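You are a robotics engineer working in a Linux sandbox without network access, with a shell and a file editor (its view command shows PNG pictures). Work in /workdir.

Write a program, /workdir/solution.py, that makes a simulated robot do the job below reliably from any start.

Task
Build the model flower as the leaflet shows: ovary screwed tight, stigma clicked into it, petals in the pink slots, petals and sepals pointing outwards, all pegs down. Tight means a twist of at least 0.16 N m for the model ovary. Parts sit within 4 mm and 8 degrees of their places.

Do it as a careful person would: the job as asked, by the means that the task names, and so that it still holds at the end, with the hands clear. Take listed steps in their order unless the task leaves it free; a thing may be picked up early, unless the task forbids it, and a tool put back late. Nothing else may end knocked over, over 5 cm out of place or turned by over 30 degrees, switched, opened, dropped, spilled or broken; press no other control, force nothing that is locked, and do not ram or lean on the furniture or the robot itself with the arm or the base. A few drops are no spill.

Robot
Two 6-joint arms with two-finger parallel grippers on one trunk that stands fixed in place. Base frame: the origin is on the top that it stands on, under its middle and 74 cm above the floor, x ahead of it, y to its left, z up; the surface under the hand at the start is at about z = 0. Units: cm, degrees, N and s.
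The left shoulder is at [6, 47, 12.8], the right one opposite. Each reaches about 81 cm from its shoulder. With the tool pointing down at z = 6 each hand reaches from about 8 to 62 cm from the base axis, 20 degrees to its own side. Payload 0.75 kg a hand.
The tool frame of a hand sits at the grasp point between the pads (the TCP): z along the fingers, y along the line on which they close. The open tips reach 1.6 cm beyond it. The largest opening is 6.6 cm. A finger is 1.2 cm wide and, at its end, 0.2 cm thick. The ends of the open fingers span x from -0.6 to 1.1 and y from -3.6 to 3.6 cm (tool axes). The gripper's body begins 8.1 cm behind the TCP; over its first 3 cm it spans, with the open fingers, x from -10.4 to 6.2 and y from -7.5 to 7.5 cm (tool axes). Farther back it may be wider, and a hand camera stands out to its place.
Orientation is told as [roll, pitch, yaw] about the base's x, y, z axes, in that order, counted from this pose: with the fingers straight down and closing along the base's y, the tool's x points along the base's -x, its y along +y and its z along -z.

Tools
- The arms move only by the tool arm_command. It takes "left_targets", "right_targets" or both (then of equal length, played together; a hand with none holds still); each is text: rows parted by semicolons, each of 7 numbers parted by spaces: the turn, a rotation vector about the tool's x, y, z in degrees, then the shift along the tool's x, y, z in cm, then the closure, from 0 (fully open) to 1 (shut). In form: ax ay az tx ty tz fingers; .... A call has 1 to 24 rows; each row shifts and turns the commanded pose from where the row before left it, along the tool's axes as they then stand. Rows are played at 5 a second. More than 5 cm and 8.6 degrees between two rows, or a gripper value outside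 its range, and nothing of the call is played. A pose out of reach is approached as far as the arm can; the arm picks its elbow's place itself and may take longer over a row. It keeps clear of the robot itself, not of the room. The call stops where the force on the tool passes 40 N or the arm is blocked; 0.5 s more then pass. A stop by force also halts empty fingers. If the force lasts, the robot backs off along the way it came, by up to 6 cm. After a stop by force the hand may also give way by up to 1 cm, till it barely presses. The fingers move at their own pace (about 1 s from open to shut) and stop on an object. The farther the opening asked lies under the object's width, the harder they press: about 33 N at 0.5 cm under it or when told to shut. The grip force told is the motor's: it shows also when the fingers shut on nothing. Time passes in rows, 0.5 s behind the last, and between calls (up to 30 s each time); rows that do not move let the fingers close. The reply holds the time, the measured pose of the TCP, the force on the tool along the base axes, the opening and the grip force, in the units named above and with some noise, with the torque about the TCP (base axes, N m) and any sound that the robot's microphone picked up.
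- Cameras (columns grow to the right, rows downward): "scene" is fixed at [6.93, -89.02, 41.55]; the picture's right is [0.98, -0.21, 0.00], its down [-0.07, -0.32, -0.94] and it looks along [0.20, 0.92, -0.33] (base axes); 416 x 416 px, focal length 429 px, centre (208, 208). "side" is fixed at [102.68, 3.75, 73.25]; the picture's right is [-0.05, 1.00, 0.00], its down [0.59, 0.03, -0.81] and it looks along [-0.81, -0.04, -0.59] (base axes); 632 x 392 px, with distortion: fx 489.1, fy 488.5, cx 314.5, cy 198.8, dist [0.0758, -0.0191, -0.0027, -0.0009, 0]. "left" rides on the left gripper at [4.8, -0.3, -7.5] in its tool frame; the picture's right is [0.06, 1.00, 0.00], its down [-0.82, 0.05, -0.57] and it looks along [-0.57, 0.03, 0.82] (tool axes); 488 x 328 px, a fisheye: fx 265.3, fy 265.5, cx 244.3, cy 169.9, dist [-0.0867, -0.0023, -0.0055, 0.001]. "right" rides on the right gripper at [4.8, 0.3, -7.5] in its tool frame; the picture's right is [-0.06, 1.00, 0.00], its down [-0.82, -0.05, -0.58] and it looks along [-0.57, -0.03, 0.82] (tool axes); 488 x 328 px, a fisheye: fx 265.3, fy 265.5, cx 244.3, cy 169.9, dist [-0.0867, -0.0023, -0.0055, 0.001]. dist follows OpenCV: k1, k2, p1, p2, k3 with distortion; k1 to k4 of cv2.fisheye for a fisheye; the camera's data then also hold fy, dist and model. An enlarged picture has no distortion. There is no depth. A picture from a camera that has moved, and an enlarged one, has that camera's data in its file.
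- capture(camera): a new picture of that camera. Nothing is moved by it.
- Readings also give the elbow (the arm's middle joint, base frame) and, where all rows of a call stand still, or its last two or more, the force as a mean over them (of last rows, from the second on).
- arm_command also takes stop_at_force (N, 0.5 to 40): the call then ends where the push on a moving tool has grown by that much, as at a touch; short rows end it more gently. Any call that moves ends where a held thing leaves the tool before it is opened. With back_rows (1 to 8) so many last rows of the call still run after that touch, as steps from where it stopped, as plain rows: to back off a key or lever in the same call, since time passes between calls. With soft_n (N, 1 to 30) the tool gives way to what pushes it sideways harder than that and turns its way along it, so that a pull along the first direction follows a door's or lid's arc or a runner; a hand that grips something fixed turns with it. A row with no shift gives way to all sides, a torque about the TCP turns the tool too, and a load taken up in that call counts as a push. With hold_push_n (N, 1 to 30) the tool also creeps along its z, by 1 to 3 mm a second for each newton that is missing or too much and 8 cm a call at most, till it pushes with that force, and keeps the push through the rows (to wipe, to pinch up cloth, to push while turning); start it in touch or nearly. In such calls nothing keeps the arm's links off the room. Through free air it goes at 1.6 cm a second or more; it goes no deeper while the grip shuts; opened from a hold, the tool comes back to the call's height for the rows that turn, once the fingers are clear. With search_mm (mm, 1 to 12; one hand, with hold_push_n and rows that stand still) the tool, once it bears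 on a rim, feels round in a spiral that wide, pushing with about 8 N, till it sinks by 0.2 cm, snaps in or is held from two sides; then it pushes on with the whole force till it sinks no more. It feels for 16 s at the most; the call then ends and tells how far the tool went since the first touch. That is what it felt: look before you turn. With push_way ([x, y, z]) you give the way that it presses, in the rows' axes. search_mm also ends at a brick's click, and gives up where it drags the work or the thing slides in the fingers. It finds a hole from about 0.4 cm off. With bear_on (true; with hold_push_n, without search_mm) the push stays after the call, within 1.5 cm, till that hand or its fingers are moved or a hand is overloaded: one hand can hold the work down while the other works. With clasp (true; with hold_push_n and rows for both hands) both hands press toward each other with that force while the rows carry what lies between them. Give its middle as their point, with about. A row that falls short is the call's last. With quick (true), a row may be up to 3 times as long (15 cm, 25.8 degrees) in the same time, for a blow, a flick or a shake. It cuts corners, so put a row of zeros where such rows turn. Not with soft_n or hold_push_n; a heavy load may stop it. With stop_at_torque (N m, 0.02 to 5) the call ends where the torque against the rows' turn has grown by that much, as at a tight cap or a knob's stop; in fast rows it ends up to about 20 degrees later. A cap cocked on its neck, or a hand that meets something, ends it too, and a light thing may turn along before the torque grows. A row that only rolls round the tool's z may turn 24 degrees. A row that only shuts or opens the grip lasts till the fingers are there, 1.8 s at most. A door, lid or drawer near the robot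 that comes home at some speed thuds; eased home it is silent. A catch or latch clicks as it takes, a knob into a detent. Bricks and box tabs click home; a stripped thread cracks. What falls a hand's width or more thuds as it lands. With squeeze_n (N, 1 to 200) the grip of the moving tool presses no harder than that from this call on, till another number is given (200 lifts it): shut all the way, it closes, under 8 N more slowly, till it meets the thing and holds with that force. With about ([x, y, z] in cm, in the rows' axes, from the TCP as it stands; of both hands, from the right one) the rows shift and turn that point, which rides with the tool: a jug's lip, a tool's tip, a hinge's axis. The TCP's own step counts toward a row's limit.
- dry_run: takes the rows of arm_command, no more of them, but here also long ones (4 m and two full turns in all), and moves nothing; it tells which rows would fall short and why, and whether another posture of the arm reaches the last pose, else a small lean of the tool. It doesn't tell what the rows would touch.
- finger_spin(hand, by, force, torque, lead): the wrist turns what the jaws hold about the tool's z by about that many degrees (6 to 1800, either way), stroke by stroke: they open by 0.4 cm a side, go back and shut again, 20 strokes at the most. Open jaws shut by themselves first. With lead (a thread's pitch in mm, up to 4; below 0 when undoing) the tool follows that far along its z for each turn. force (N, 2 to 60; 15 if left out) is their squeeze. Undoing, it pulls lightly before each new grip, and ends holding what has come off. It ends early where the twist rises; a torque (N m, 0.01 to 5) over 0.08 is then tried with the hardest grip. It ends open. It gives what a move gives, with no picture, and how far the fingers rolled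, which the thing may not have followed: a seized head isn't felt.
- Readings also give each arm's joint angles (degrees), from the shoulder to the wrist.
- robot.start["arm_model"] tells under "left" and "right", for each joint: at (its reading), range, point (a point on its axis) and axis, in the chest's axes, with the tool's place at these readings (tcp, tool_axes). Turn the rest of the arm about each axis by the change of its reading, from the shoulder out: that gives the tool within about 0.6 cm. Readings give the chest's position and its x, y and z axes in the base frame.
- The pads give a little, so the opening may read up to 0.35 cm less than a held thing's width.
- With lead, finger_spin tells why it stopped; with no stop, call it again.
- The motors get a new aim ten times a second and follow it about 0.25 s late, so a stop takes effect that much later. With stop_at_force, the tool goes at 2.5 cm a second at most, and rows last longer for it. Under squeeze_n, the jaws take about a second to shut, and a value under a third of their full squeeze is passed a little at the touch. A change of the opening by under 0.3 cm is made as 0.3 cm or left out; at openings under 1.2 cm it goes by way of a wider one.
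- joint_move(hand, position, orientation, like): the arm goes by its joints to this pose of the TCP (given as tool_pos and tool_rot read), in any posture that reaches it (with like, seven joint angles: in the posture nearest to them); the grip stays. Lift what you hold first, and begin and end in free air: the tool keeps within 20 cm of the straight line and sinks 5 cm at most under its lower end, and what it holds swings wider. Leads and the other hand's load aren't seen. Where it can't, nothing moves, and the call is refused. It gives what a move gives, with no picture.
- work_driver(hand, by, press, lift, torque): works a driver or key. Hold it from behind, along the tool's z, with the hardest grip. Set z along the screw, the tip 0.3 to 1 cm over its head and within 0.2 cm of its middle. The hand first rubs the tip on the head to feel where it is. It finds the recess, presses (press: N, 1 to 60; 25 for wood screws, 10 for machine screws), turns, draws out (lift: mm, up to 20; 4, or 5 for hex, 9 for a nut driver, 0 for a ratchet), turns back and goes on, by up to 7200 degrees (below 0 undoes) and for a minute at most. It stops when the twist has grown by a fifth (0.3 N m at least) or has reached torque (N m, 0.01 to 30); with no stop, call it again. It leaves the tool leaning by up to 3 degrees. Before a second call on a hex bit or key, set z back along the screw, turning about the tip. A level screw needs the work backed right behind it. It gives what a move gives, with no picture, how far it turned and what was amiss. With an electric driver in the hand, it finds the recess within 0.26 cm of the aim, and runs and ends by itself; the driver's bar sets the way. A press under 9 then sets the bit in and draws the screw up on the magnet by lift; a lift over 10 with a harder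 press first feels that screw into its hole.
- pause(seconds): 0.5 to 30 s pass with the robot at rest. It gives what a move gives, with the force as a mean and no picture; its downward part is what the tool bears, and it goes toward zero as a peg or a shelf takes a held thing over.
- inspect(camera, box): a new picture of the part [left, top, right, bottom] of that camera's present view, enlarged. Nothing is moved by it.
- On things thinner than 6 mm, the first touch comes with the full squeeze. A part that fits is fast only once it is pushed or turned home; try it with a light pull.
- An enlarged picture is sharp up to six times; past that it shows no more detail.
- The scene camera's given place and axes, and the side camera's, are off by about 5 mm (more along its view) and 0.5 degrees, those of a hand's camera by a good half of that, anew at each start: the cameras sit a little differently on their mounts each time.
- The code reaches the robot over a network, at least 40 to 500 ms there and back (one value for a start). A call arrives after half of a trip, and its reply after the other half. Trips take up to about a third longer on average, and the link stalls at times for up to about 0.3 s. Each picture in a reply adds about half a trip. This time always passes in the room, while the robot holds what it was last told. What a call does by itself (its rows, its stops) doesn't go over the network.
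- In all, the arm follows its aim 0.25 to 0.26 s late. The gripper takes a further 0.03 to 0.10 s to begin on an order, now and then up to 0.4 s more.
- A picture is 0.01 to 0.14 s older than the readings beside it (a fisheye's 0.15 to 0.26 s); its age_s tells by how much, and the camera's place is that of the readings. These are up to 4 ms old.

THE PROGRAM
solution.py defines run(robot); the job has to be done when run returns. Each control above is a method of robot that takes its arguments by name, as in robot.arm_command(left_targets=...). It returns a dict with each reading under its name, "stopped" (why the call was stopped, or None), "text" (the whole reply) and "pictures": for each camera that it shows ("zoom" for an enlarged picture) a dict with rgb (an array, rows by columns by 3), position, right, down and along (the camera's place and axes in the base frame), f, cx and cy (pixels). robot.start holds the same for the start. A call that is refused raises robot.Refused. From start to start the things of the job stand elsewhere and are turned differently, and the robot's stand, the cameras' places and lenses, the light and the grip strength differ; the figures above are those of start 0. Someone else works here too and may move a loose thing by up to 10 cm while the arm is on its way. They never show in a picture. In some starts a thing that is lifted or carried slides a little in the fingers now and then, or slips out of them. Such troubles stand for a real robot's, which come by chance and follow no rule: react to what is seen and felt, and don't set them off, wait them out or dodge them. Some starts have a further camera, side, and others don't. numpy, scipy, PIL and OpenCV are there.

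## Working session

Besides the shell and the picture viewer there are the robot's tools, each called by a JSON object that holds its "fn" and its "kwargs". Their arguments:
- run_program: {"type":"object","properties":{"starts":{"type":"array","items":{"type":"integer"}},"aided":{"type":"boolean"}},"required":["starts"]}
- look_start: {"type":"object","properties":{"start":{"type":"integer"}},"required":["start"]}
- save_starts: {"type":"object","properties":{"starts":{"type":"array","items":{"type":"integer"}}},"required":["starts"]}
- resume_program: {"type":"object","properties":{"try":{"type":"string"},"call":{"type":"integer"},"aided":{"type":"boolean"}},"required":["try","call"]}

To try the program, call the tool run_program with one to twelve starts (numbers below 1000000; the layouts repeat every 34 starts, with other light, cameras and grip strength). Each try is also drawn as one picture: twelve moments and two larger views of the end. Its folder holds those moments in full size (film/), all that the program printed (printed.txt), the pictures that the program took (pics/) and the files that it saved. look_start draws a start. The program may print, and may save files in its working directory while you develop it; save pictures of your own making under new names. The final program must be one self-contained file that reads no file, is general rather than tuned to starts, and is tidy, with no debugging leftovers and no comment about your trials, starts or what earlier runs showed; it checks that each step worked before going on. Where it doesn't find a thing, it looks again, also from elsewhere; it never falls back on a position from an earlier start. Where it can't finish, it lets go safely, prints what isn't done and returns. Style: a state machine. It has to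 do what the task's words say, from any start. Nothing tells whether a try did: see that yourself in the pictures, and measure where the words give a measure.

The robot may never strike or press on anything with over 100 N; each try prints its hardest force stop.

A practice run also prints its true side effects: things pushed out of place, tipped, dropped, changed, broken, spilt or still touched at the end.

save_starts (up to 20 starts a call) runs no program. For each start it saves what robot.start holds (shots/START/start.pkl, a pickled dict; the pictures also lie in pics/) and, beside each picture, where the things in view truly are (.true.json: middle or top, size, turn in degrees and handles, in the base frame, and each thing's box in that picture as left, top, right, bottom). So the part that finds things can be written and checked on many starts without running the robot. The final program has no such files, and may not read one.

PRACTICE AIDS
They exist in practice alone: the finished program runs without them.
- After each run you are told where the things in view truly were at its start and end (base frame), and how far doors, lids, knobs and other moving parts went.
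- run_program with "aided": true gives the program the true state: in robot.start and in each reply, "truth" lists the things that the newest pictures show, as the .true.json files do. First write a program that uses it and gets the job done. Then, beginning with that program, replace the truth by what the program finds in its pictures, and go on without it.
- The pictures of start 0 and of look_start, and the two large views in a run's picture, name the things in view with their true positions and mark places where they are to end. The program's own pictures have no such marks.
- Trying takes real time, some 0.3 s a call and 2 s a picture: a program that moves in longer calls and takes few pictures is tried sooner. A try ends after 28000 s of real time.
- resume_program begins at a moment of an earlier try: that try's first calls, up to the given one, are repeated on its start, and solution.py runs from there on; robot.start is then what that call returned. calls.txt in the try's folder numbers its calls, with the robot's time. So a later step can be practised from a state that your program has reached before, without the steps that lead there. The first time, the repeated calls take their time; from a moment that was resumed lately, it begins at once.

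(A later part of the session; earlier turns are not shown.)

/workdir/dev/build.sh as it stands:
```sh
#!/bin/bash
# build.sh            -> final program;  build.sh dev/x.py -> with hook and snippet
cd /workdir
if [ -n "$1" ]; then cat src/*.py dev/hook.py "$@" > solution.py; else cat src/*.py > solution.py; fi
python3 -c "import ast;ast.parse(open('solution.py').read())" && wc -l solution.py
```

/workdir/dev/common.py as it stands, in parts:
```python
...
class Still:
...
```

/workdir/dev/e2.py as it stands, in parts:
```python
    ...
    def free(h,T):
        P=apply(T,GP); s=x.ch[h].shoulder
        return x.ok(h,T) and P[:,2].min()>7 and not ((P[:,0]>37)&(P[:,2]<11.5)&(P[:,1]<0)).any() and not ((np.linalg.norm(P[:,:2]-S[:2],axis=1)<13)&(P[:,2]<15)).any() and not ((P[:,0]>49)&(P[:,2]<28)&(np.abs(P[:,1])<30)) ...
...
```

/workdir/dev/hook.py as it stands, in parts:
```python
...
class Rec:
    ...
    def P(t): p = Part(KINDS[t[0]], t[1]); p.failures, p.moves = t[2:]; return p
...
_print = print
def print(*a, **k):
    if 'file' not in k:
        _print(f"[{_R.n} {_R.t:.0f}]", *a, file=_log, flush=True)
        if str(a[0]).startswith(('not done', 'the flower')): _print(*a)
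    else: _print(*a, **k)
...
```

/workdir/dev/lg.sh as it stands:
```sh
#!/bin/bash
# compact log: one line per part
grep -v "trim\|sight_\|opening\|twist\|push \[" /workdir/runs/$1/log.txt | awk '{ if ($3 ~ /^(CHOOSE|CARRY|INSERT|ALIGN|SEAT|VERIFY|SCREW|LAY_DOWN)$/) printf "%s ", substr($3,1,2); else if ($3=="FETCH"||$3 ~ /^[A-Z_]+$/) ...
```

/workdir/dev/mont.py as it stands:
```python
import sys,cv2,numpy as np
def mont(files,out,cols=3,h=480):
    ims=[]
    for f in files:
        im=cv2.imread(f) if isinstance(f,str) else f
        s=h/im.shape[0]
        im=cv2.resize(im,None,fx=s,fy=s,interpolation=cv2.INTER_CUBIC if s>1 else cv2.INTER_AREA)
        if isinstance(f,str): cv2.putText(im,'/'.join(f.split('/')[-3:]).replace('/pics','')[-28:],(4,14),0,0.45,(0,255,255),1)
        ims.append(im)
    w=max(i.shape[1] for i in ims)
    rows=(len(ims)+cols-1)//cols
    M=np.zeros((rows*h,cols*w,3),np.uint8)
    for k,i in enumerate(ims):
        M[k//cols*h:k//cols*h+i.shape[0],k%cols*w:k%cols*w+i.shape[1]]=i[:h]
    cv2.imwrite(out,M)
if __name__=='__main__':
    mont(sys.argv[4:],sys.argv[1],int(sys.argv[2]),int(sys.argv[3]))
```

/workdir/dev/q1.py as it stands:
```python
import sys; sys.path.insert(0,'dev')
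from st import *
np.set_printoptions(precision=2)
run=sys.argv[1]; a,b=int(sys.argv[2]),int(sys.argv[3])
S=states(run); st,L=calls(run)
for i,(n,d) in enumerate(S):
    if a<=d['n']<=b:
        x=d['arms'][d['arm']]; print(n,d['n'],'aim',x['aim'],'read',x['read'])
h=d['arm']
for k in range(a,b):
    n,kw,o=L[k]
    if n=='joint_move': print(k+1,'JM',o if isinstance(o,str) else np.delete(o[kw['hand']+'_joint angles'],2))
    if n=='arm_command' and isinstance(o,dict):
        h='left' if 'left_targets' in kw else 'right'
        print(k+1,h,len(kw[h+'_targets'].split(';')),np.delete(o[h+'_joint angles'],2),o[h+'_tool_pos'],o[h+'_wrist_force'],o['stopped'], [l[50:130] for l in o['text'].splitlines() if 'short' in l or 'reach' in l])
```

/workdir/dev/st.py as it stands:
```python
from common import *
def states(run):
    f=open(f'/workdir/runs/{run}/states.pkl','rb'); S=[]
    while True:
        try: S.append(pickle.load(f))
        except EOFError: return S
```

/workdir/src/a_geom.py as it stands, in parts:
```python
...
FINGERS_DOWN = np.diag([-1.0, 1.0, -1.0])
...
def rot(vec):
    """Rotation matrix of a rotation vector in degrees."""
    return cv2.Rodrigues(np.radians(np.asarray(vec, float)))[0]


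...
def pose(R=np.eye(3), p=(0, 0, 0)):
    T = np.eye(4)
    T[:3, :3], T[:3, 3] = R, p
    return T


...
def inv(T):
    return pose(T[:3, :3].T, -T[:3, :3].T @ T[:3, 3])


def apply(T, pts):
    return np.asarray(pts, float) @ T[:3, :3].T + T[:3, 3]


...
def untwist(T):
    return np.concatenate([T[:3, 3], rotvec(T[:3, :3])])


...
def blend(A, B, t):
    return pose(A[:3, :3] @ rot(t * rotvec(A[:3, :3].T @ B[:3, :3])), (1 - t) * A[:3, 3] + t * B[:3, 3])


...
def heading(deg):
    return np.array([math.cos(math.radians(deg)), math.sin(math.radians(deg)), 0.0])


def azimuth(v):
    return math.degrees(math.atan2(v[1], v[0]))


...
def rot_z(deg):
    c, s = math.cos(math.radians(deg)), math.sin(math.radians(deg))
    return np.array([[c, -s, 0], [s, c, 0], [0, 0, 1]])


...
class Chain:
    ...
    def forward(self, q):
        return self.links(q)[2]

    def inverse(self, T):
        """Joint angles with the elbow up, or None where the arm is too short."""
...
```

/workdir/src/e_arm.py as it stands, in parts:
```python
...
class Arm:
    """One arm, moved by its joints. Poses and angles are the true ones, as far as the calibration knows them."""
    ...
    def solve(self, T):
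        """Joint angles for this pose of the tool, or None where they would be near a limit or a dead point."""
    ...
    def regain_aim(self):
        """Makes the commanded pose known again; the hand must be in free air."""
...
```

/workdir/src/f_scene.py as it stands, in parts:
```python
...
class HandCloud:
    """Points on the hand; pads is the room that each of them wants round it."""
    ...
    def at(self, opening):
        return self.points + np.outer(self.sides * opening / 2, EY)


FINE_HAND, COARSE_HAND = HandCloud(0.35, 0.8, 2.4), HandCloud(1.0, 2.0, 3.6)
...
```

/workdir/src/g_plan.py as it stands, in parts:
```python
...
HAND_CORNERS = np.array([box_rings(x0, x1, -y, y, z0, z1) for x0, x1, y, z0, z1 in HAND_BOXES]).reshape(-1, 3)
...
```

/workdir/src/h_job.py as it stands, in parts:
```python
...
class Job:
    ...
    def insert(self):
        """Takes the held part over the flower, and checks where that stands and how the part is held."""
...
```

View /workdir/view/a.png

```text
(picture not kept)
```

```bash
cd /workdir && cat src/d_vision.py
```

```text
# ---------------------------------------------------------------- pictures

def step(x, width):
    return 0.5 + 0.5 * np.tanh(x / width)


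MAT_CHROMA = np.array([-0.19, -0.08])
TINTS = {
    "green": lambda u, v, light: step(-0.48 - 0.6 * u - v, 0.06) * step(-0.17 + 0.2 * v - u, 0.03),
    "leaf": lambda u, v, light: step(-0.48 - 0.6 * u - v, 0.06) * step(-0.02 + 0.1 * v - u, 0.04),
    "lime": lambda u, v, light: step(-0.36 - v, 0.06) * step(u + 0.18 - 0.2 * v, 0.03) * step(0.02 - u, 0.04),
    "pink": lambda u, v, light: step(u - 0.17, 0.05) * step(v + 0.12 - 0.15 * u, 0.04),
    "orange": lambda u, v, light: step(u - 0.45, 0.05) * step(-0.38 - v, 0.06),
    "yellow": lambda u, v, light: step(-0.68 - v, 0.08) * step(u + 0.02, 0.04) * step(0.48 - u, 0.05),
    "cream": lambda u, v, light: step(u + 0.08, 0.03) * step(0.14 - u, 0.03) * step(v + 0.28, 0.05),
    "wood": lambda u, v, light: step(u - 0.08, 0.04) * step(0.48 - u, 0.05) * step(-0.15 - v, 0.04)
    * step(v + 0.65, 0.06),
    "paper": lambda u, v, light: step(u + 0.11, 0.02) * step(0.1 - u, 0.03) * step(v + 0.14, 0.03)
    * step(light - 62, 6),
    "dark": lambda u, v, light: step(u + 0.14, 0.03) * step(0.16 - u, 0.04) * step(v + 0.16, 0.04)
    * step(85 - light, 10),
}


def chroma(rgb):
    logs = np.log(rgb + 6)
    return logs[..., 0] - logs[..., 1], logs[..., 2] - logs[..., 1]


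def lens_matrix(picture):
    return np.array([[picture["f"], 0, picture["cx"] - 0.5], [0, picture["fy"], picture["cy"] - 0.5], [0, 0, 1]])


def straightened(picture, f=340, width=900, height=560):
    """A fisheye picture as a pinhole camera would have taken it."""
    pinhole = dict(f=f, fy=f, cx=width / 2, cy=height / 2)
    maps = cv2.fisheye.initUndistortRectifyMap(lens_matrix(picture), np.array(picture["dist"]), np.eye(3),
                                               lens_matrix(pinhole), (width, height), cv2.CV_32FC1)
    return dict(pinhole, rgb=cv2.remap(picture["rgb"], *maps, cv2.INTER_CUBIC))


def sample(image, px):
    return cv2.remap(image, np.ascontiguousarray(px, np.float32), None, cv2.INTER_LINEAR)


class View:
    """A pinhole picture, the place of its camera, and the fingers that stand in its way."""

    def __init__(self, picture, place, cast, blockers=()):
        self.f, self.middle = picture["f"], np.array([picture["cx"], picture["cy"]]) - 0.5
        self.place, self.cast, self.blockers = place, cast, list(blockers)
        self.image = cv2.GaussianBlur(picture["rgb"].astype(np.float32), (0, 0), 0.9)
        self.size = np.array(self.image.shape[1::-1])
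        self.masks = {}

    def tint(self, name):
        if name not in self.masks:
            u, v = chroma(self.image)
            self.masks[name] = TINTS[name](u - self.cast[0], v - self.cast[1], self.image[..., 1]).astype(np.float32)
        return self.masks[name]

    def mat_cast(self):
        """How far the commonest colour on the table, which is the mat's, lies from its usual one."""
        px = self.project(grid(np.arange(4, 46, 0.7), np.arange(-52, 52, 0.7), [0]).reshape(-1, 3))
        cols, rows = px[self.inside(px)].astype(int).T
        colours = self.image[rows, cols][~self.silhouette(self.blockers, 10)[rows, cols]]
        casts = np.column_stack(chroma(colours[colours.sum(1) > 60])) - MAT_CHROMA
        casts = casts[np.linalg.norm(casts, axis=1) < 0.36]
        if len(casts) < 100:
            return self.cast
        tree = cKDTree(casts)
        peak = casts[tree.query_ball_point(casts, 0.04, return_length=True).argmax()]
        return np.median(casts[tree.query_ball_point(peak, 0.08)], axis=0)

    def pixels(self, local):
        return self.middle + self.f * local[..., :2] / np.maximum(local[..., 2:], 0.3)

    def project(self, pts):
        return self.pixels(apply(inv(self.place), pts))

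    def scale(self, point):
        """Pixels to a centimetre at this point."""
        return self.f / max(3.0, apply(inv(self.place), point)[2])

    def inside(self, px, margin=2):
        return ((px >= margin) & (px < self.size - 1 - margin)).all(-1)

    def triangles(self, things):
        """Pixels and depths of the corners of the faces that the posed shapes turn to the camera."""
        found = [np.zeros((0, 3, 3))]
        for shape, T in things:
            local = inv(self.place) @ T
            corners = apply(local, shape.vertices)[shape.faces[shape.facing(inv(local)[:3, 3])]]
            found.append(corners[corners[..., 2].min(1) > 0.3])
        corners = np.vstack(found)
        return self.pixels(corners), corners[..., 2]

    def silhouette(self, things, grow=0):
        mask = np.zeros(self.image.shape[:2], np.uint8)
        for corners in np.round(self.triangles(things)[0] * 8).astype(np.int32):
            cv2.fillConvexPoly(mask, corners, 1, shift=3)
        return cv2.dilate(mask, np.ones((2 * grow + 1, 2 * grow + 1), np.uint8)) > 0


def nearest_face(px, corners, depths):
    """Depth of the nearest of the triangles at each pixel, or a large number."""
    close = ((corners.max(1) > px.min(0, initial=1e9)) & (corners.min(1) < px.max(0, initial=-1e9))).all(1)
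    a, b, c = corners[close].transpose(1, 0, 2)
    depths = depths[close]
    area = (b - a)[:, 0] * (c - a)[:, 1] - (b - a)[:, 1] * (c - a)[:, 0]
    area = np.where(np.abs(area) < 1e-6, 1e-6, area)
    dx, dy = px[:, :1] - a[:, 0], px[:, 1:] - a[:, 1]
    s = (dx * (c - a)[:, 1] - dy * (c - a)[:, 0]) / area
    t = (dy * (b - a)[:, 0] - dx * (b - a)[:, 1]) / area
    near = (1 - s - t) / depths[:, 0] + s / depths[:, 1] + t / depths[:, 2]
    return 1 / np.where((s >= 0) & (t >= 0) & (s + t <= 1), near, 1e-3).max(1, initial=1e-3)


class Outline:
    """Points on the visible edges of a shape, with their outward directions in the picture."""

    def __init__(self, view, shape, T, hiding, count=160, creases=False):
        local = inv(view.place) @ T
        px = view.pixels(apply(local, shape.vertices))
        front = shape.facing(inv(local)[:3, 3])[shape.edge_faces]
        rim = front[:, 0] != front[:, 1]
        chosen = np.flatnonzero(rim | (creases & shape.crease & front.all(1)))
        if not len(chosen):
            chosen = np.arange(len(shape.edges))
        a, b = shape.edges[chosen].T
        lengths = np.minimum(np.linalg.norm(px[b] - px[a], axis=1), 600) + 1e-6
        ends = np.cumsum(lengths)
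        at = (np.arange(count) + 0.5) * ends[-1] / count
        k = np.searchsorted(ends, at)
        part, edge, a, b = 1 - (ends[k] - at) / lengths[k], chosen[k], a[k], b[k]
        points = shape.vertices[a] + part[:, None] * (shape.vertices[b] - shape.vertices[a])
        seen = apply(local, points)
        spots = view.pixels(seen)
        normals = unit(px[b] - px[a])[:, ::-1] * [1, -1]
        apex = px[shape.edge_apex[edge, np.where(front[edge, 0], 0, 1)]]
        normals *= np.where(((apex - px[a]) * normals).sum(1) > 0, -1, 1)[:, None]
        behind = nearest_face(spots + normals * np.where(rim[edge], 1.5, 0)[:, None], *view.triangles([(shape, T)]))
        outer = behind > 500
        keep = outer | (behind > seen[:, 2] + np.where(rim[edge], 0.25, -0.03))
        self.whole = outer.sum()
        keep &= view.inside(spots, 4) & (seen[:, 2] > 2)
        margin = normals * (1.5 + 0.06 * view.f / np.maximum(seen[:, 2:], 2))
        for side in (margin, -margin):
            keep[keep] = nearest_face((spots + side)[keep], *hiding) > seen[keep, 2] - 0.3
        self.points, self.spots, self.normals, self.outer = points[keep], spots[keep], normals[keep], outer[keep]
        self.tints = np.array(shape.tints)[shape.edge_loft[edge[keep]]]


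def find_edges(view, spots, normals, tints, reach, outer=True):
    """Offset along each normal to the likeliest border of the tint, and how clear that border is (0 to 1)."""
    half = int(reach) + 4
    along = np.arange(-half, half + 1)
    lines = spots[:, None] + along[None, :, None] * normals[:, None]
    colours = sample(view.image, lines)
    own = np.zeros(lines.shape[:2], np.float32)
    for name in set(tints):
        own[tints == name] = sample(view.tint(name), lines[tints == name])
    slope = np.linalg.norm(colours[:, 2:] - colours[:, :-2], axis=2)
    contrast = slope / (colours[:, 1:-1].mean(2) + 25)
    here, before, after = slope[:, 3:-3], slope[:, 2:-4], slope[:, 4:-2]
    inner, outside = np.maximum(own[:, 1:-7], own[:, 2:-6]), np.minimum(own[:, 7:-1], own[:, 6:-2])
    apart = np.where(np.reshape(outer, (-1, 1)), 1 - 0.6 * outside, 0.6)
    clear = np.tanh(np.maximum(contrast[:, 3:-3] - 0.025, 0) / 0.13) * inner * apart
    clear *= (here >= before) & (here > after)
    best = (clear * np.exp(-0.5 * (along[4:-4] / max(reach * 0.75, 1.5)) ** 2)).argmax(1)
    rows = np.arange(len(spots))
    bend = np.minimum(before - 2 * here + after, -1e-3)[rows, best]
    return along[4:-4][best] + np.clip(0.5 * (before - after)[rows, best] / bend, -0.5, 0.5), clear[rows, best]


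def edge_jacobian(view, T, points, normals):
    """Change of each point's pixel along its normal with a small twist of the thing, in the thing's axes."""
    local = inv(view.place) @ T
    seen = apply(local, points)
    grad = np.column_stack([normals, -(normals * seen[:, :2]).sum(1) / seen[:, 2]]) * (view.f / seen[:, 2:])
    grad = grad @ local[:3, :3]
    return np.hstack([grad, np.cross(points, grad) * math.pi / 180])


class Fit:
    """The pose of a rigid group of shapes that best suits the edges in some views.

    reach: how far off the guess may be, in cm. doubt: the guess's spread along and about the axes of the pivot.
    others: posed shapes that may hide this one. riders: the like, but carried by it and posed in its axes.
    play: how far the views may disagree with each other, in cm.
    The result has the share of the outline that is visible (seen) and the share of that on edges (quality).
    """

    def __init__(self, shapes, guess, views, reach, doubt=(1, 1, 1, 20, 20, 20), others=(), riders=(), play=0.0,
                 pivot=np.eye(4), steps=9):
        self.shapes, self.views, self.pose, self.riders, self.pivot = shapes, views, guess, riders, pivot
        self.hiding = [view.triangles([*others, *view.blockers]) for view in views]
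        self.slips = np.zeros((len(views), 2))
        prior = np.diag(1 / np.concatenate([doubt, np.full(self.slips.size, play + 1e-4)]) ** 2)
        for k in range(steps):
            H, g = self.measure(reach * (0.04 / reach) ** (max(0, k - 1) / (steps - 2)))
            state = np.concatenate([untwist(inv(guess @ pivot) @ self.pose @ pivot), self.slips.ravel()])
            change = np.linalg.solve(H + prior, g - prior @ state)
            self.pose = self.pose @ pivot @ twist(change[:6]) @ inv(pivot)
            self.slips += change[6:].reshape(-1, 2)
        self.measure(0.04)

    def measure(self, reach):
        """Normal equations from the edges within reach of the outline."""
        size = 6 + self.slips.size
        H, g, hits, visible, whole = np.zeros((size, size)), np.zeros(size), 0, 0, 0
        riders = [(shape, self.pose @ T) for shape, T in self.riders]
        hiding = [[np.vstack(pair) for pair in zip(fixed, view.triangles(riders))]
                  for fixed, view in zip(self.hiding, self.views)]
        for (i, view), shape in itertools.product(enumerate(self.views), self.shapes):
            scale = view.scale(apply(self.pose, shape.centre))
            pixels = max(2.0, reach * scale)
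            outline = Outline(view, shape, self.pose, hiding[i], creases=reach < 0.15)
            whole += outline.whole
            if len(outline.spots) < 4:
                continue
            spots = outline.spots + self.slips[i] * scale
            offsets, clear = find_edges(view, spots, outline.normals, outline.tints, pixels, outline.outer)
            J = np.zeros((len(spots), size))
            J[:, :6] = edge_jacobian(view, self.pose @ self.pivot, apply(inv(self.pivot), outline.points),
                                     outline.normals)
            J[:, 6 + 2 * i:8 + 2 * i] = outline.normals * scale
            weights = 0.4 * clear / (max(0.7, pixels / 3) ** 2 + offsets ** 2)
            H += J.T @ (J * weights[:, None])
            g += J.T @ (weights * offsets)
            hits += (outline.outer & (clear > 0.08) & (np.abs(offsets) < 1 + 0.02 * scale)).sum()
            visible += outline.outer.sum()
        self.quality, self.seen = hits / max(visible, 20), visible / max(whole, 1)
        return H, g


class Looks:
    """What a kind of thing looks like, and the ways in which it usually lies.

    tints: the first is the one to look for. ups: directions of the thing that may point up.
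    grain: the step of the search in cm. level: the thing stands level at a known height, and may carry riders.
    """

    def __init__(self, shapes, tints, ups, yaws, grain, level=False, riders=()):
        self.shapes, self.grain, self.level, self.riders, self.patches = shapes, grain, level, riders, {}
        pieces = [*((shape, np.eye(4)) for shape in shapes), *riders]
        for tint in tints:
            points, normals = [], []
            for shape, T in pieces:
                if tint in shape.tints:
                    spots, faces = shape.surface(150 // len(tints) * (3 if level and shape in shapes else 1), tint)
                    kept = shape.normals[faces, 2] > (0.8 if level else -2)
                    points.append(apply(T, spots[kept]))
                    normals.append(shape.normals[faces[kept]] @ T[:3, :3].T)
            self.patches[tint] = np.vstack(points), np.vstack(normals)
        points = self.patches[tints[0]][0]
        self.anchor = points.mean(0)
        self.size = np.linalg.norm(points - self.anchor, axis=1).mean()
        self.usual = self.turns(ups, yaws)

    @staticmethod
    def turns(ups, yaws):
        return np.array([rot_z(yaw) @ frame(up, EX + 0.01 * EY)[:3, :3].T for up in ups for yaw in yaws])


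class Search:
    """Finds things of one kind that the views show and that are not among the known posed shapes."""

    def __init__(self, looks, views, known):
        self.looks, self.views, self.known = looks, views, list(known)
        self.evidence = []
        for view in views:
            free = ~view.silhouette(view.blockers, 4) & (view.image.sum(2) > 10)
            self.evidence.append({tint: (2 * view.tint(tint) - 1) * free for tint in looks.patches})
        backdrops = (BOARD,) if "leaf" in looks.patches else (BOARD, DISC, FOOT)
        self.explain([(shape, T) for shape, T in known if shape not in backdrops])

    def explain(self, things):
        for view, maps in zip(self.views, self.evidence):
            covered = view.silhouette(things, 2)
            for values in maps.values():
                values[covered] = 0

    def finds(self, space, turns, tries=12):
        """Yields a fit for each find; space is a grid of the points where the thing may be."""
        space = space.reshape(len(space), -1, 3)
        spots = [view.project(space) for view in self.views]
        untried = np.ones(space.shape[:2], np.float32)
        for _ in range(tries):
            votes = 0
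            for view, maps, px in zip(self.views, self.evidence, spots):
                blur = min(0.3 * self.looks.size, 0.6) * view.scale(space.mean((0, 1)))
                vote = sample(cv2.GaussianBlur(next(iter(maps.values())), (0, 0), blur), px)
                votes = votes + np.minimum(vote, 1.5 * vote)
            votes *= untried
            if votes.max() < min(1.0, 0.3 * len(self.views)):
                return
            likely = space[votes > 0.35 * votes.max()]
            seed = peak = space[np.unravel_index(votes.argmax(), votes.shape)]
            for _ in range(6):
                seed = likely[np.linalg.norm(likely - seed, axis=1) < 1.5 * self.looks.size].mean(0)
            fit = self.fit_at(seed, turns)
            untried[np.linalg.norm(space - peak, axis=2) < 0.7 * self.looks.size] = 0
            if fit.quality > 0.62:
                things = [(shape, fit.pose) for shape in self.looks.shapes]
                self.known += things
                self.explain(things)
                yield fit

    def guesses(self, seed, turns):
        """Poses near the seed that cover most of the thing's tints, the best first."""
        looks = self.looks
        steps = np.arange(-4, 5) * looks.grain
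        offsets = grid(steps, steps, [0] if looks.level else steps).reshape(-1, 3)
        places = seed + offsets[np.linalg.norm(offsets, axis=1) < 4.3 * looks.grain]
        scores = np.zeros((len(turns), len(places)))
        for view, maps in zip(self.views, self.evidence):
            centres = view.project(places).astype(np.float32)[:, None]
            toward = unit(view.place[:3, 3] - seed)
            for tint, (points, normals) in looks.patches.items():
                values = cv2.GaussianBlur(maps[tint], (0, 0), 0.3 * looks.grain * view.scale(seed))
                for k, R in enumerate(turns):
                    areas = normals @ (toward @ R)
                    spots = view.project(seed + (points - looks.anchor)[areas > 0] @ R.T) - view.project(seed)
                    scores[k] += sample(values, centres + spots.astype(np.float32)) @ areas[areas > 0]
        return [pose(turns[k], places[scores[k].argmax()] - turns[k] @ looks.anchor)
                for k in np.argsort(-scores.max(1))]

    def fit_at(self, seed, turns, count=8):
        views = [view for view in self.views if view.inside(view.project(seed), 8)]
        doubt = (2, 2, 1, 4, 4, 10) if self.looks.level else (1, 1, 1, 20, 20, 20)
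        fits, starts = [], []
        for guess in self.guesses(seed, turns):
            if all(gap(guess, other)[1] > 22 for other in starts):
                starts.append(guess)
                fits.append(Fit(self.looks.shapes, guess, views, 1.5 * self.looks.grain, doubt, self.known,
                                self.looks.riders, 0.25 if len(views) > 1 else 0))
                if len(fits) == count or fits[-1].quality > 0.9:
                    break
        return max(fits, key=lambda fit: fit.quality)


def find_leaflet(views):
    """Pose of the middle of the leaflet's foot, where mat and paper meet; None if it is not seen."""
    corner, cell = np.array([30, -50, 0]), 0.25
    ground = corner + cell * grid(np.arange(180), np.arange(400), [0])[:, :, 0]
    paper = 0
    for view in views:
        free = ~view.silhouette(view.blockers, 8) & (view.image.sum(2) > 10)
        paper = paper + sample((2 * view.tint("paper") - 1) * free, view.project(ground))
    places = grid(np.arange(42, 62, 0.5), np.arange(-18, 19, 1.5), [0]).reshape(-1, 3)
    probes = grid([0.6, -0.6], np.arange(-20, 21, 2), [0]).reshape(2, -1, 3)
    options = []
    for yaw in range(-20, 21, 2):
        beyond, before = (sample(np.clip(paper, -1, 1), ((places[:, None] + row - corner) / cell)[..., 1::-1])
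                          for row in probes @ rot_z(yaw).T)
        scores = (beyond - before).mean(1)
        options.append((scores.max(), pose(rot_z(yaw), places[scores.argmax()])))
    score, foot = max(options, key=lambda option: option[0])
    return foot if score > 0.8 else None
```

```bash
cd /workdir && cat dev/t19.py; ls runs | tr '\n' ' '; python3 - <<'E'
import pickle,sys
sys.path.insert(0,'/workdir/dev')
from common import *
S=pickle.load(open('/workdir/dev/scenes.pkl','rb')); print(type(S), list(S.keys()) if isinstance(S,dict) else len(S))
E
du -sh runs; df -h . | tail -1
```

```text
from common import *
SC=pickle.load(open('dev/scenes.pkl','rb'))
def gname(g): return f"{azimuth(-g.tool[:3,1]*-1)-90:.0f}/{angle_between(g.tool[:3,2],-EZ):.0f}"
def dry(name,P,L,boards,loose,st):
    arms=[Arm(Still(st),h) for h in HANDS]; sc=Scene(arms); sc.stand,sc.leaflet,sc.boards=P,L,boards
    sc.loose=[Part(KINDS[n],sc.settled(KINDS[n],T)) for n,T in loose]; t0=time.time(); print('==',name,P[:2,3].round(0),[round(np.linalg.norm((P[:3,3]-a.chain.shoulder)[:2])) for a in arms]); 
    for K in KINDS.values():
        line=[]
        for it in range(14):
            if not any(p.kind is K for p in sc.loose): break
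            t1=time.time(); pl=Planner(sc,K).choose()
            if pl is None: line.append('NONE'+str([(p.centre.round(0),p.pose[2,:3].round(1)) for p in sc.loose if p.kind is K])); break
            line.append(f"{pl.pick.arm.hand[0]}{gname(pl.pick.grasp)}:{pl.cost:.1f}{'' if pl.spot is None else 'RELAY'+str(pl.spot[:2,3].round(0))+str(pl.spot[2,:3].round(1))}")
            if pl.spot is None: sc.loose.remove(pl.part); sc.fitted.append(Part(K,pl.seat))
            else: pl.part.pose=pl.spot
        print('  ',K.name,' '.join(line))
    print('   time',round(time.time()-t0))
if __name__=='__main__':
    for run,s in SC.items():
        if len(sys.argv)<2 or run.split('start')[1] in sys.argv[1:]: dry(run,*s)
002_start1 004_start0 005_start1 006_start10 006_start2 007_start2 008_start5 009_start5 009_start7 010_start5 010_start7 011_start2 011_start6 012_start0 012_start1 012_start10 012_start16 012_start19 012_start21 012_start24 012_start28 012_start3 012_start33 013_start10 013_start16 014_start10 015_start10 016_start10 017_start10 018_start10 019_start10 020_start10 021_start2 021_start9 <class 'dict'> ['012_start0', '012_start1', '012_start10', '012_start16', '012_start21', '012_start24', '012_start28', '012_start3', '012_start33']
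1.1G	runs
/dev/vda        252G  2.8G   79G   4% /
```

```bash
cd /workdir/runs/021_start9 && awk '/^\[51 85\] FETCH/{f=1} f{print; n++} n>12{exit}' log.txt | cut -c1-160; ls o0[2-5]*_part*; python3 ../../dev/mont.py /workdir/view/a.png 4 300 $(ls o0[2-5]*_part* | head -4)
```

```text
[51 85] FETCH ovary [44.4 16.9  2.4] [ 1.   0.  -0.1] left 0/90 11.99 RELAY
[54 105]     sight_part pic 24 q 0.95 seen 1.00 n1 [ -0.25  -0.24   0.08   2.15 -13.69  -3.5 ]
[54 105]     opening 6.59
[54 105] CHOOSE
[54 105] SURVEY
[64 119]   missing {} boards 2 leaflet True
[64 119] CHOOSE
[64 119] FETCH ovary [44.5 16.9  1.8] [ 1.   0.  -0.3] left 0/90 14.54 RELAY
[66 128]     sight_part pic 30 q 0.81 seen 1.00 n1 [-0.09 -0.32 -0.02 -2.38 -5.36 -0.75]
[66 128]     opening 6.59
[66 128] CHOOSE
[66 128] SURVEY
[76 142]   missing {} boards 2 leaflet True
o024_part.jpg
o030_part.jpg
o036_part.jpg
o046_part.jpg
o047_part.jpg
o052_part.jpg
o057_part.jpg
```

View /workdir/view/a.png

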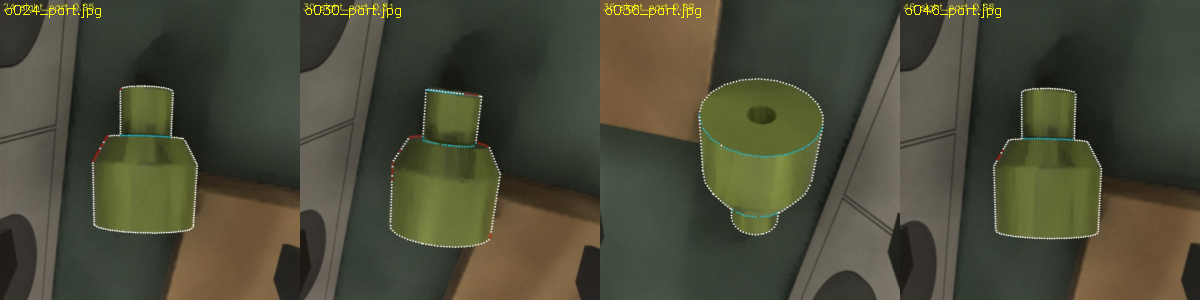

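```bash
cd /workdir
cat > dev/e8.py <<'E'
def run(robot):
    arm=Arm(robot,'right'); arm.regain_aim(); rng=np.random.default_rng(1); out=[]
    T0=arm.chain.forward(arm.aim)
    def row(A,B):
        m=untwist(inv(A)@B); return " ".join(f"{v:.4f}" for v in (*m[3:],*m[:3],0))
    t=_time.time()
    for k in range(8):
        while True:
            q=np.array([rng.uniform(-20,110),rng.uniform(-30,20),rng.uniform(125,165),rng.uniform(-60,60),rng.uniform(20,110),rng.uniform(-170,170)])
            T=arm.chain.forward(q)
            if T[2,2]<-.42 and 0.5<T[2,3]<8: break
        o=robot.dry_run(right_targets=row(T0,T))
        _print(q.round(0),T[:3,3].round(1),{k:v for k,v in o.items() if k!='pictures'})
    _print(_time.time()-t)
E
dev/build.sh dev/e8.py
```

```text
2080 solution.py
```

{"fn": "run_program", "kwargs": {"starts": [0]}}

```text
start 0: the program ran to its end; ended at 1 s after 9 calls; force stops 0; side effects: none; picture: runs/022_start0/film.png
truly, at the start (base frame, cm): flower model stand middle [39.6, -4.7, 6.3], turned -78.0 degrees; model petal middle [23.1, 39.8, 1.4], turned 166.0 degrees; model sepal middle [26.1, -21.5, 2.0], turned -90.0 degrees; model stamen middle [41.5, -21.5, 4.8], turned -90.0 degrees; model petal middle [26.9, 26.7, 2.8], turned -85.0 degrees; model sepal middle [26.1, -26.5, 2.0], turned -90.0 degrees; model stamen middle [41.5, -26.5, 4.8], turned -90.0 degrees; model petal middle [27.6, 18.1, 2.8], turned -85.0 degrees; model sepal middle [23.1, -31.8, 1.9], turned -87.0 degrees; model stamen middle [41.5, -31.5, 4.8], turned -90.0 degrees; model petal middle [35.6, 39.2, 1.4], turned 146.0 degrees; model sepal middle [26.1, -36.5, 2.0], turned -90.0 degrees; model stamen middle [41.5, -36.5, 4.8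], turned -90.0 degrees; model petal middle [37.8, 27.7, 2.8], turned -85.0 degrees; model sepal middle [26.1, -41.5, 2.0], turned -90.0 degrees; model stamen middle [41.5, -41.5, 4.8], turned -90.0 degrees
truly, at the end (base frame, cm): flower model stand middle [39.6, -4.7, 6.3], turned -78.0 degrees; model petal middle [23.1, 39.8, 1.4], turned 166.0 degrees; model sepal middle [26.1, -21.5, 2.0], turned -90.0 degrees; model stamen middle [41.5, -21.5, 4.8], turned -90.0 degrees; model petal middle [26.9, 26.7, 2.8], turned -85.0 degrees; model sepal middle [26.1, -26.5, 2.0], turned -90.0 degrees; model stamen middle [41.5, -26.5, 4.8], turned -90.0 degrees; model petal middle [27.6, 18.1, 2.8], turned -85.0 degrees; model sepal middle [23.1, -31.8, 1.9], turned -87.0 degrees; model stamen middle [41.5, -31.5, 4.8], turned -90.0 degrees; model petal middle [35.6, 39.2, 1.4], turned 146.0 degrees; model sepal middle [26.1, -36.5, 2.0], turned -90.0 degrees; model stamen middle [41.5, -36.5, 4.8], turned -90.0 degrees; model petal middle [37.8, 27.7, 2.8], turned -85.0 degrees; model sepal middle [26.1, -41.5, 2.0], turned -90.0 degrees; model stamen middle [41.5, -41.5, 4.8], turned -90.0 degrees
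d': None, 'text': "right hand would fall short: row 1 (row 1: the arm would meet the robot's body; short by 9.5 cm and 10.0 degrees; no clear posture reaches the last pose from here)", 'right hand would fall short': "row 1 (row 1: the arm would meet the robot's body; short by 9.5 cm and 10.0 degrees; no clear posture reaches the last pose from here)"}
[ 88. -27. 158. -40.  54. -62.] [ 16.9 -32.2   5.5] {'stopped': None, 'text': "right hand would fall short: row 1 (row 1: the arm would meet the robot's body; short by 0.5 cm and 3.0 degrees; no clear posture reaches the last pose from here; it does with the tool turned by [-10.0, -10.0, -6.0] degrees about the base axes)", 'right hand would fall short': "row 1 (row 1: the arm would meet the robot's body; short by 0.5 cm and 3.0 degrees; no clear posture reaches the last pose from here; it does with the tool turned by [-10.0, -10.0, -6.0] degrees about the base axes)"}
[ -6.   2. 140.  27.  79. -23.] [ 20.9 -39.7   5.2] {'stopped': None, 'text': 'every row is in reach', 'every row is in reach': ''}
[  93.    2.  157.  -19.   69. -103.] [ 11.9 -43.1   1.6] {'stopped': None, 'text': 'right hand would fall short: row 1 (row 1: joint 6 at its end (1 is at the shoulder); short by 16.3 cm and 62.0 degrees; no clear posture reaches the last pose from here)', 'right hand would fall short': 'row 1 (row 1: joint 6 at its end (1 is at the shoulder); short by 16.3 cm and 62.0 degrees; no clear posture reaches the last pose from here)'}
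[106.   9. 157.  31.  74. 142.] [ -4.5 -46.4   3. ] {'stopped': None, 'text': "right hand would fall short: row 1 (row 1: the arm would meet the robot's body; short by 16.7 cm and 29.0 degrees; no clear posture reaches the last pose from here)", 'right hand would fall short': "row 1 (row 1: the arm would meet the robot's body; short by 16.7 cm and 29.0 degrees; no clear posture reaches the last pose from here)"}
[  70.   -5.  128.   -1.   39. -125.] [ 18.3 -14.7   7.8] {'stopped': None, 'text': 'right hand would fall short: row 1 (row 1: joint 6 at its end (1 is at the shoulder); short by 7.0 cm and 43.0 degrees; another posture of the arm reaches the last pose)', 'right hand would fall short': 'row 1 (row 1: joint 6 at its end (1 is at the shoulder); short by 7.0 cm and 43.0 degrees; another posture of the arm reaches the last pose)'}
[  46.    9.  137.   32.   67. -119.] [ 12.1 -26.6   1.5] {'stopped': None, 'text': 'every row is in reach', 'every row is in reach': ''}
2.299452543258667
```

```bash
cd /workdir && cat > dev/e8.py <<'E'
def run(robot):
    arm=Arm(robot,'right'); arm.regain_aim(); rng=np.random.default_rng(1); out=[]
    T0=arm.chain.forward(arm.aim)
    def row(A,B):
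        m=untwist(inv(A)@B); return " ".join(f"{v:.4f}" for v in (*m[3:],*m[:3],0))
    for k in range(1000):
        while True:
            az=rng.uniform(-10,110); trunk=k%5==0
            base=np.zeros(2) if trunk else arm.chain.shoulder[:2]
            if trunk: az=rng.uniform(-90,20)
            la=rng.uniform(0,360)
            R=rot(heading(la)*rng.uniform(0,60))@rot_z(rng.uniform(0,360))@DOWN
            z=rng.uniform(0.5,7) if k%3 else rng.uniform(5,25)
            A=pose(R,[*(base+27*heading(az)[:2]),z]); B=pose(R,[*(base+5*heading(az)[:2]),z])
            qa=arm.solve(A); qb=arm.chain.inverse(B)
            if qa is not None and abs(qa[5])<150 and (HAND_CORNERS@A[2,:3]).min()+z>.9: break
        Ts=[T0]+[arm.chain.forward(q) for q in np.linspace(arm.aim,qa,7)[1:]]+[B]
        try: o=robot.dry_run(right_targets=";".join(row(a,b) for a,b in zip(Ts,Ts[1:])))['text']
        except robot.Refused as e: o=str(e)
        out.append((trunk,A,B,o))
    _pickle.dump((robot.start,out),open('dry.pkl','wb'))
DOWN=FINGERS_DOWN
E
dev/build.sh dev/e8.py
```

```text
2088 solution.py
```

{"fn": "run_program", "kwargs": {"starts": [0]}}

```text
start 0: the program ran to its end; ended at 55 s after 1001 calls; force stops 0; side effects: none; picture: runs/023_start0/film.png
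truly, at the start (base frame, cm): flower model stand middle [39.6, -4.7, 6.3], turned -78.0 degrees; model petal middle [23.1, 39.8, 1.4], turned 166.0 degrees; model sepal middle [26.1, -21.5, 2.0], turned -90.0 degrees; model stamen middle [41.5, -21.5, 4.8], turned -90.0 degrees; model petal middle [26.9, 26.7, 2.8], turned -85.0 degrees; model sepal middle [26.1, -26.5, 2.0], turned -90.0 degrees; model stamen middle [41.5, -26.5, 4.8], turned -90.0 degrees; model petal middle [27.6, 18.1, 2.8], turned -85.0 degrees; model sepal middle [23.1, -31.8, 1.9], turned -87.0 degrees; model stamen middle [41.5, -31.5, 4.8], turned -90.0 degrees; model petal middle [35.6, 39.2, 1.4], turned 146.0 degrees; model sepal middle [26.1, -36.5, 2.0], turned -90.0 degrees; model stamen middle [41.5, -36.5, 4.8], turned -90.0 degrees; model petal middle [37.8, 27.7, 2.8], turned -85.0 degrees; model sepal middle [26.1, -41.5, 2.0], turned -90.0 degrees; model stamen middle [41.5, -41.5, 4.8], turned -90.0 degrees
truly, at the end (base frame, cm): flower model stand middle [39.6, -4.7, 6.3], turned -78.0 degrees; model petal middle [23.1, 39.8, 1.4], turned 166.0 degrees; model sepal middle [26.1, -21.5, 2.0], turned -90.0 degrees; model stamen middle [41.5, -21.5, 4.8], turned -90.0 degrees; model petal middle [26.9, 26.7, 2.8], turned -85.0 degrees; model sepal middle [26.1, -26.5, 2.0], turned -90.0 degrees; model stamen middle [41.5, -26.5, 4.8], turned -90.0 degrees; model petal middle [27.6, 18.1, 2.8], turned -85.0 degrees; model sepal middle [23.1, -31.8, 1.9], turned -87.0 degrees; model stamen middle [41.5, -31.5, 4.8], turned -90.0 degrees; model petal middle [35.6, 39.2, 1.4], turned 146.0 degrees; model sepal middle [26.1, -36.5, 2.0], turned -90.0 degrees; model stamen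 middle [41.5, -36.5, 4.8], turned -90.0 degrees; model petal middle [37.8, 27.7, 2.8], turned -85.0 degrees; model sepal middle [26.1, -41.5, 2.0], turned -90.0 degrees; model stamen middle [41.5, -41.5, 4.8], turned -90.0 degrees
```

```bash
cd /workdir && cat > dev/t20.py <<'E'
from common import *
import re
st,out=pickle.load(open('runs/023_start0/dry.pkl','rb'))
c=collections.Counter(re.sub(r'[-\d.]+','#',o[3].split('; short')[0])+('|7' if 'row 7 (' in o[3] and 'short: row 7' in o[3] else '') for o in out)
for k,v in c.most_common(): print(v,k)
E
python3 dev/t20.py
```

```text
842 right hand would fall short: row # (row #: the arm would meet the robot's body|7
97 every row is in reach
17 right hand would fall short: row # (row #: joint # at its end (# is at the shoulder)|7
9 right hand would fall short: row #, #, #, #, # (row #: the arm would meet the other arm
9 right hand would fall short: row #, #, #, # (row #: the arm would meet the other arm
8 right hand would fall short: row #, #, # (row #: the arm would meet the other arm
7 right hand would fall short: row # (row #: the arm can't take that pose from this posture|7
5 right hand would fall short: row #, # (row #: the arm would meet the robot's body
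3 right hand would fall short: row #, # (row #: the arm would meet the other arm
3 right hand would fall short: row # (row #: the arm would meet the other arm|7
```

```bash
cd /workdir && cat > dev/t20.py <<'E'
from common import *
import re
np.set_printoptions(precision=1)
st,out=pickle.load(open('runs/023_start0/dry.pkl','rb'))
arm=Arm(Still(st),'right'); S=arm.chain.shoulder; print(S)
B_=[];free=[]
for trunk,A,B,o in out:
    if "short: row 7 (row 7: the arm would meet the robot's body" in o:
        d=float(re.search(r'short by ([\d.]+) cm',o).group(1)); B_.append((trunk,blend(B,A,d/22)))
    elif 'every' in o: free.append((trunk,B))
print(len(B_),sum(t for t,_ in B_),len(free),sum(t for t,_ in free))
pickle.dump((B_,free),open('dev/selfcol.pkl','wb'))
H=FINE_HAND.at(6.6)
def rz(T,c): P=apply(T,H); return np.hypot(*(P[:,:2]-c).T),P[:,2]
# lower envelope of hand points at the boundary poses, by height and azimuth
for trunk,c in((False,S[:2]),(True,np.zeros(2))):
    Ts=[T for t,T in B_ if t==trunk]; print('trunk' if trunk else 'base',len(Ts))
    for z0 in range(0,40,2):
        m=[]
        for T in Ts:
            r,z=rz(T,c); k=(z>=z0)&(z<z0+2)
            if k.any(): m.append(r[k].min())
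        if len(m)>3: print(z0,len(m),np.percentile(m,[0,2,10,25,50]))
E
python3 dev/t20.py
```

```text
[  6.  -47.   12.8]
842 141 97 22
base 701
0 297 [ 9.4 10.9 12.1 13.3 14.6]
2 503 [ 9.9 11.  11.6 12.4 13.5]
4 583 [ 9.2 10.5 11.  11.5 12.1]
6 603 [ 6.5  9.3 10.3 11.  11.5]
8 628 [ 4.3  6.3  8.6  9.9 10.7]
10 654 [ 2.5  5.2  6.9  8.9 10.2]
12 680 [1.5 3.5 5.7 8.  9.8]
14 693 [1.1 2.7 5.  7.6 9.9]
16 699 [ 0.4  2.2  4.2  7.3 10.2]
18 701 [ 0.   1.6  3.8  7.7 11.2]
20 701 [ 0.1  1.   3.6  7.8 11.6]
22 691 [ 0.1  0.8  3.6  8.1 11.9]
24 649 [ 0.2  0.9  3.6  8.1 12.1]
26 565 [ 0.1  0.9  3.1  8.1 12.1]
28 402 [ 0.3  0.8  2.9  7.7 11.1]
30 253 [ 0.3  0.9  2.2  6.2 10.3]
32 132 [0.3 0.5 1.3 3.4 8.3]
34 95 [0.4 0.7 1.3 2.3 7.2]
36 71 [0.3 0.5 1.4 2.3 7.4]
38 49 [0.5 0.5 1.1 2.9 5.6]
trunk 141
0 70 [4.4 4.6 5.5 6.7 7.8]
2 105 [4.6 5.2 5.4 5.6 6.4]
4 120 [3.2 3.6 4.5 5.1 5.6]
6 125 [1.1 2.4 3.5 4.2 4.9]
8 129 [0.6 1.4 2.4 3.2 4.1]
10 132 [0.6 0.8 1.8 2.5 3.7]
12 134 [0.1 0.2 1.2 2.  3.5]
14 136 [0.2 0.6 1.3 2.1 3.6]
16 138 [0.4 0.7 1.2 2.1 4. ]
18 140 [0.  0.6 1.3 2.6 4.7]
20 141 [0.2 0.5 1.1 2.7 5.5]
22 137 [0.2 0.4 1.1 3.3 5.9]
24 130 [0.3 0.6 1.7 3.7 6.4]
26 115 [0.3 0.5 2.6 4.3 6.9]
28 74 [0.1 0.3 1.5 3.8 7. ]
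30 42 [0.5 0.6 1.6 3.1 5.3]
32 20 [0.4 0.4 0.9 1.9 3.9]
34 18 [0.4 0.5 1.1 3.5 5.2]
36 12 [1.  1.  1.3 1.6 5.7]
38 10 [0.7 0.9 1.5 1.9 5.3]
```

```bash
cd /workdir && cat > dev/t21.py <<'E'
from common import *
np.set_printoptions(precision=2)
B_,free=pickle.load(open('dev/selfcol.pkl','rb')); S=np.array([6,-47.])
HC=HandCloud(.35,.6,.8); H=HC.at(6.6)
def cyl(P,R,Z,c): a=np.hypot(*(P[:,:2]-c).T)-R; b=P[:,2]-Z; return np.hypot(np.maximum(a,0),np.maximum(b,0))+np.minimum(np.maximum(a,b),0)
Ts=[T for t,T in B_ if not t]; PP=[apply(T,H) for T in Ts]; PP2=[(P[P[:,2]<14],np.flatnonzero(P[:,2]<14)) for P in PP]
keep=[i for i,(P,_) in enumerate(PP2) if len(P)]
def d(x): return np.array([cyl(PP2[i][0],x[0],x[1],S+x[2:4]).min() for i in keep])
r=least_squares(d,[11,7,0,0],loss='soft_l1',f_scale=.3,diff_step=.01,x_scale=1); print(r.x,np.percentile(r.fun,[1,5,25,50,75,95,99]))
x=r.x; rows=[]
for i in keep:
    P,ix=PP2[i]; e=cyl(P,x[0],x[1],S+x[2:4]); k=e.argmin(); rows.append([e[k],*H[ix[k]],P[k,2],azimuth(P[k,:2]-S)])
rows=np.array(rows)
for name,m in [('finger tip',rows[:,3]>-2),('finger',(rows[:,3]<=-2)&(rows[:,3]>-6.9)),('rail',(rows[:,3]<=-8)&(np.abs(rows[:,2])>4.1)),('camera',(rows[:,1]>3.9)),('housing',rows[:,1]<-3.9),('wrist',(rows[:,3]<-11.3)&(abs(rows[:,1])<3.9))]:
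    if m.any(): print(name,m.sum(),np.percentile(rows[m,0],[0,5,25,50,75,95,100]))
for a in range(-20,130,15):
    m=(rows[:,5]>=a)&(rows[:,5]<a+15)&(rows[:,3]>-8)
    if m.sum()>3: print('az',a,m.sum(),np.percentile(rows[m,0],[5,50,95]))
for z in range(0,10):
    m=(rows[:,4]>=z)&(rows[:,4]<z+1)&(rows[:,3]>-8)
    if m.sum()>3: print('z',z,m.sum(),np.percentile(rows[m,0],[5,50,95]))
Ts=[T for t,T in B_ if t]; PP=[apply(T,H) for T in Ts]
r=least_squares(lambda x:np.array([cyl(P,x[0],x[1],x[2:4]).min() for P in PP]),[5.5,4,0,0],loss='soft_l1',f_scale=.3,diff_step=.01); print('trunk',r.x,np.percentile(r.fun,[1,5,25,50,75,95,99]))
E
python3 dev/t21.py
```

```text
[10.52  9.06  0.58  0.41] [-1.87 -1.16 -0.46 -0.01  0.38  2.68  4.48]
finger tip 258 [-1.69 -0.64 -0.13  0.32  0.85  3.71  5.69]
finger 231 [-1.19 -0.66 -0.22  0.06  0.33  0.76  1.07]
rail 64 [-1.55 -1.2  -0.75 -0.47  0.02  0.36  0.97]
camera 63 [-1.83 -1.57 -1.05 -0.58 -0.33  0.1   4.45]
housing 56 [-2.36 -2.23 -1.37 -0.87 -0.32  0.28  5.07]
wrist 2 [-1.02 -1.   -0.94 -0.86 -0.78 -0.72 -0.7 ]
az -20 31 [-0.5   0.1   1.92]
az -5 54 [-0.66 -0.25  3.83]
az 10 67 [-0.72  0.13  3.21]
az 25 77 [-0.36  0.43  2.85]
az 40 56 [-0.12  0.27  1.14]
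az 55 72 [-1.06 -0.17  1.94]
az 70 74 [-1.03 -0.46  0.63]
az 85 53 [-0.63  0.26  2.93]
az 100 37 [-0.19  0.81  1.92]
az 115 5 [0.98 1.15 3.08]
z 0 6 [-1.64 -0.95 -0.33]
z 2 14 [-0.41  0.17  0.6 ]
z 3 10 [-0.35  0.35  0.81]
z 4 16 [-0.6   0.21  1.02]
z 5 27 [-0.33  0.36  0.85]
z 6 30 [-0.55  0.24  0.9 ]
z 7 58 [-1.21  0.11  0.81]
z 8 218 [-0.8  -0.23  0.57]
z 9 100 [-0.01  0.27  0.83]
trunk [ 4.57  8.7   0.24 -0.06] [-1.88 -1.44 -0.59 -0.06  0.67  6.65 11.14]
```

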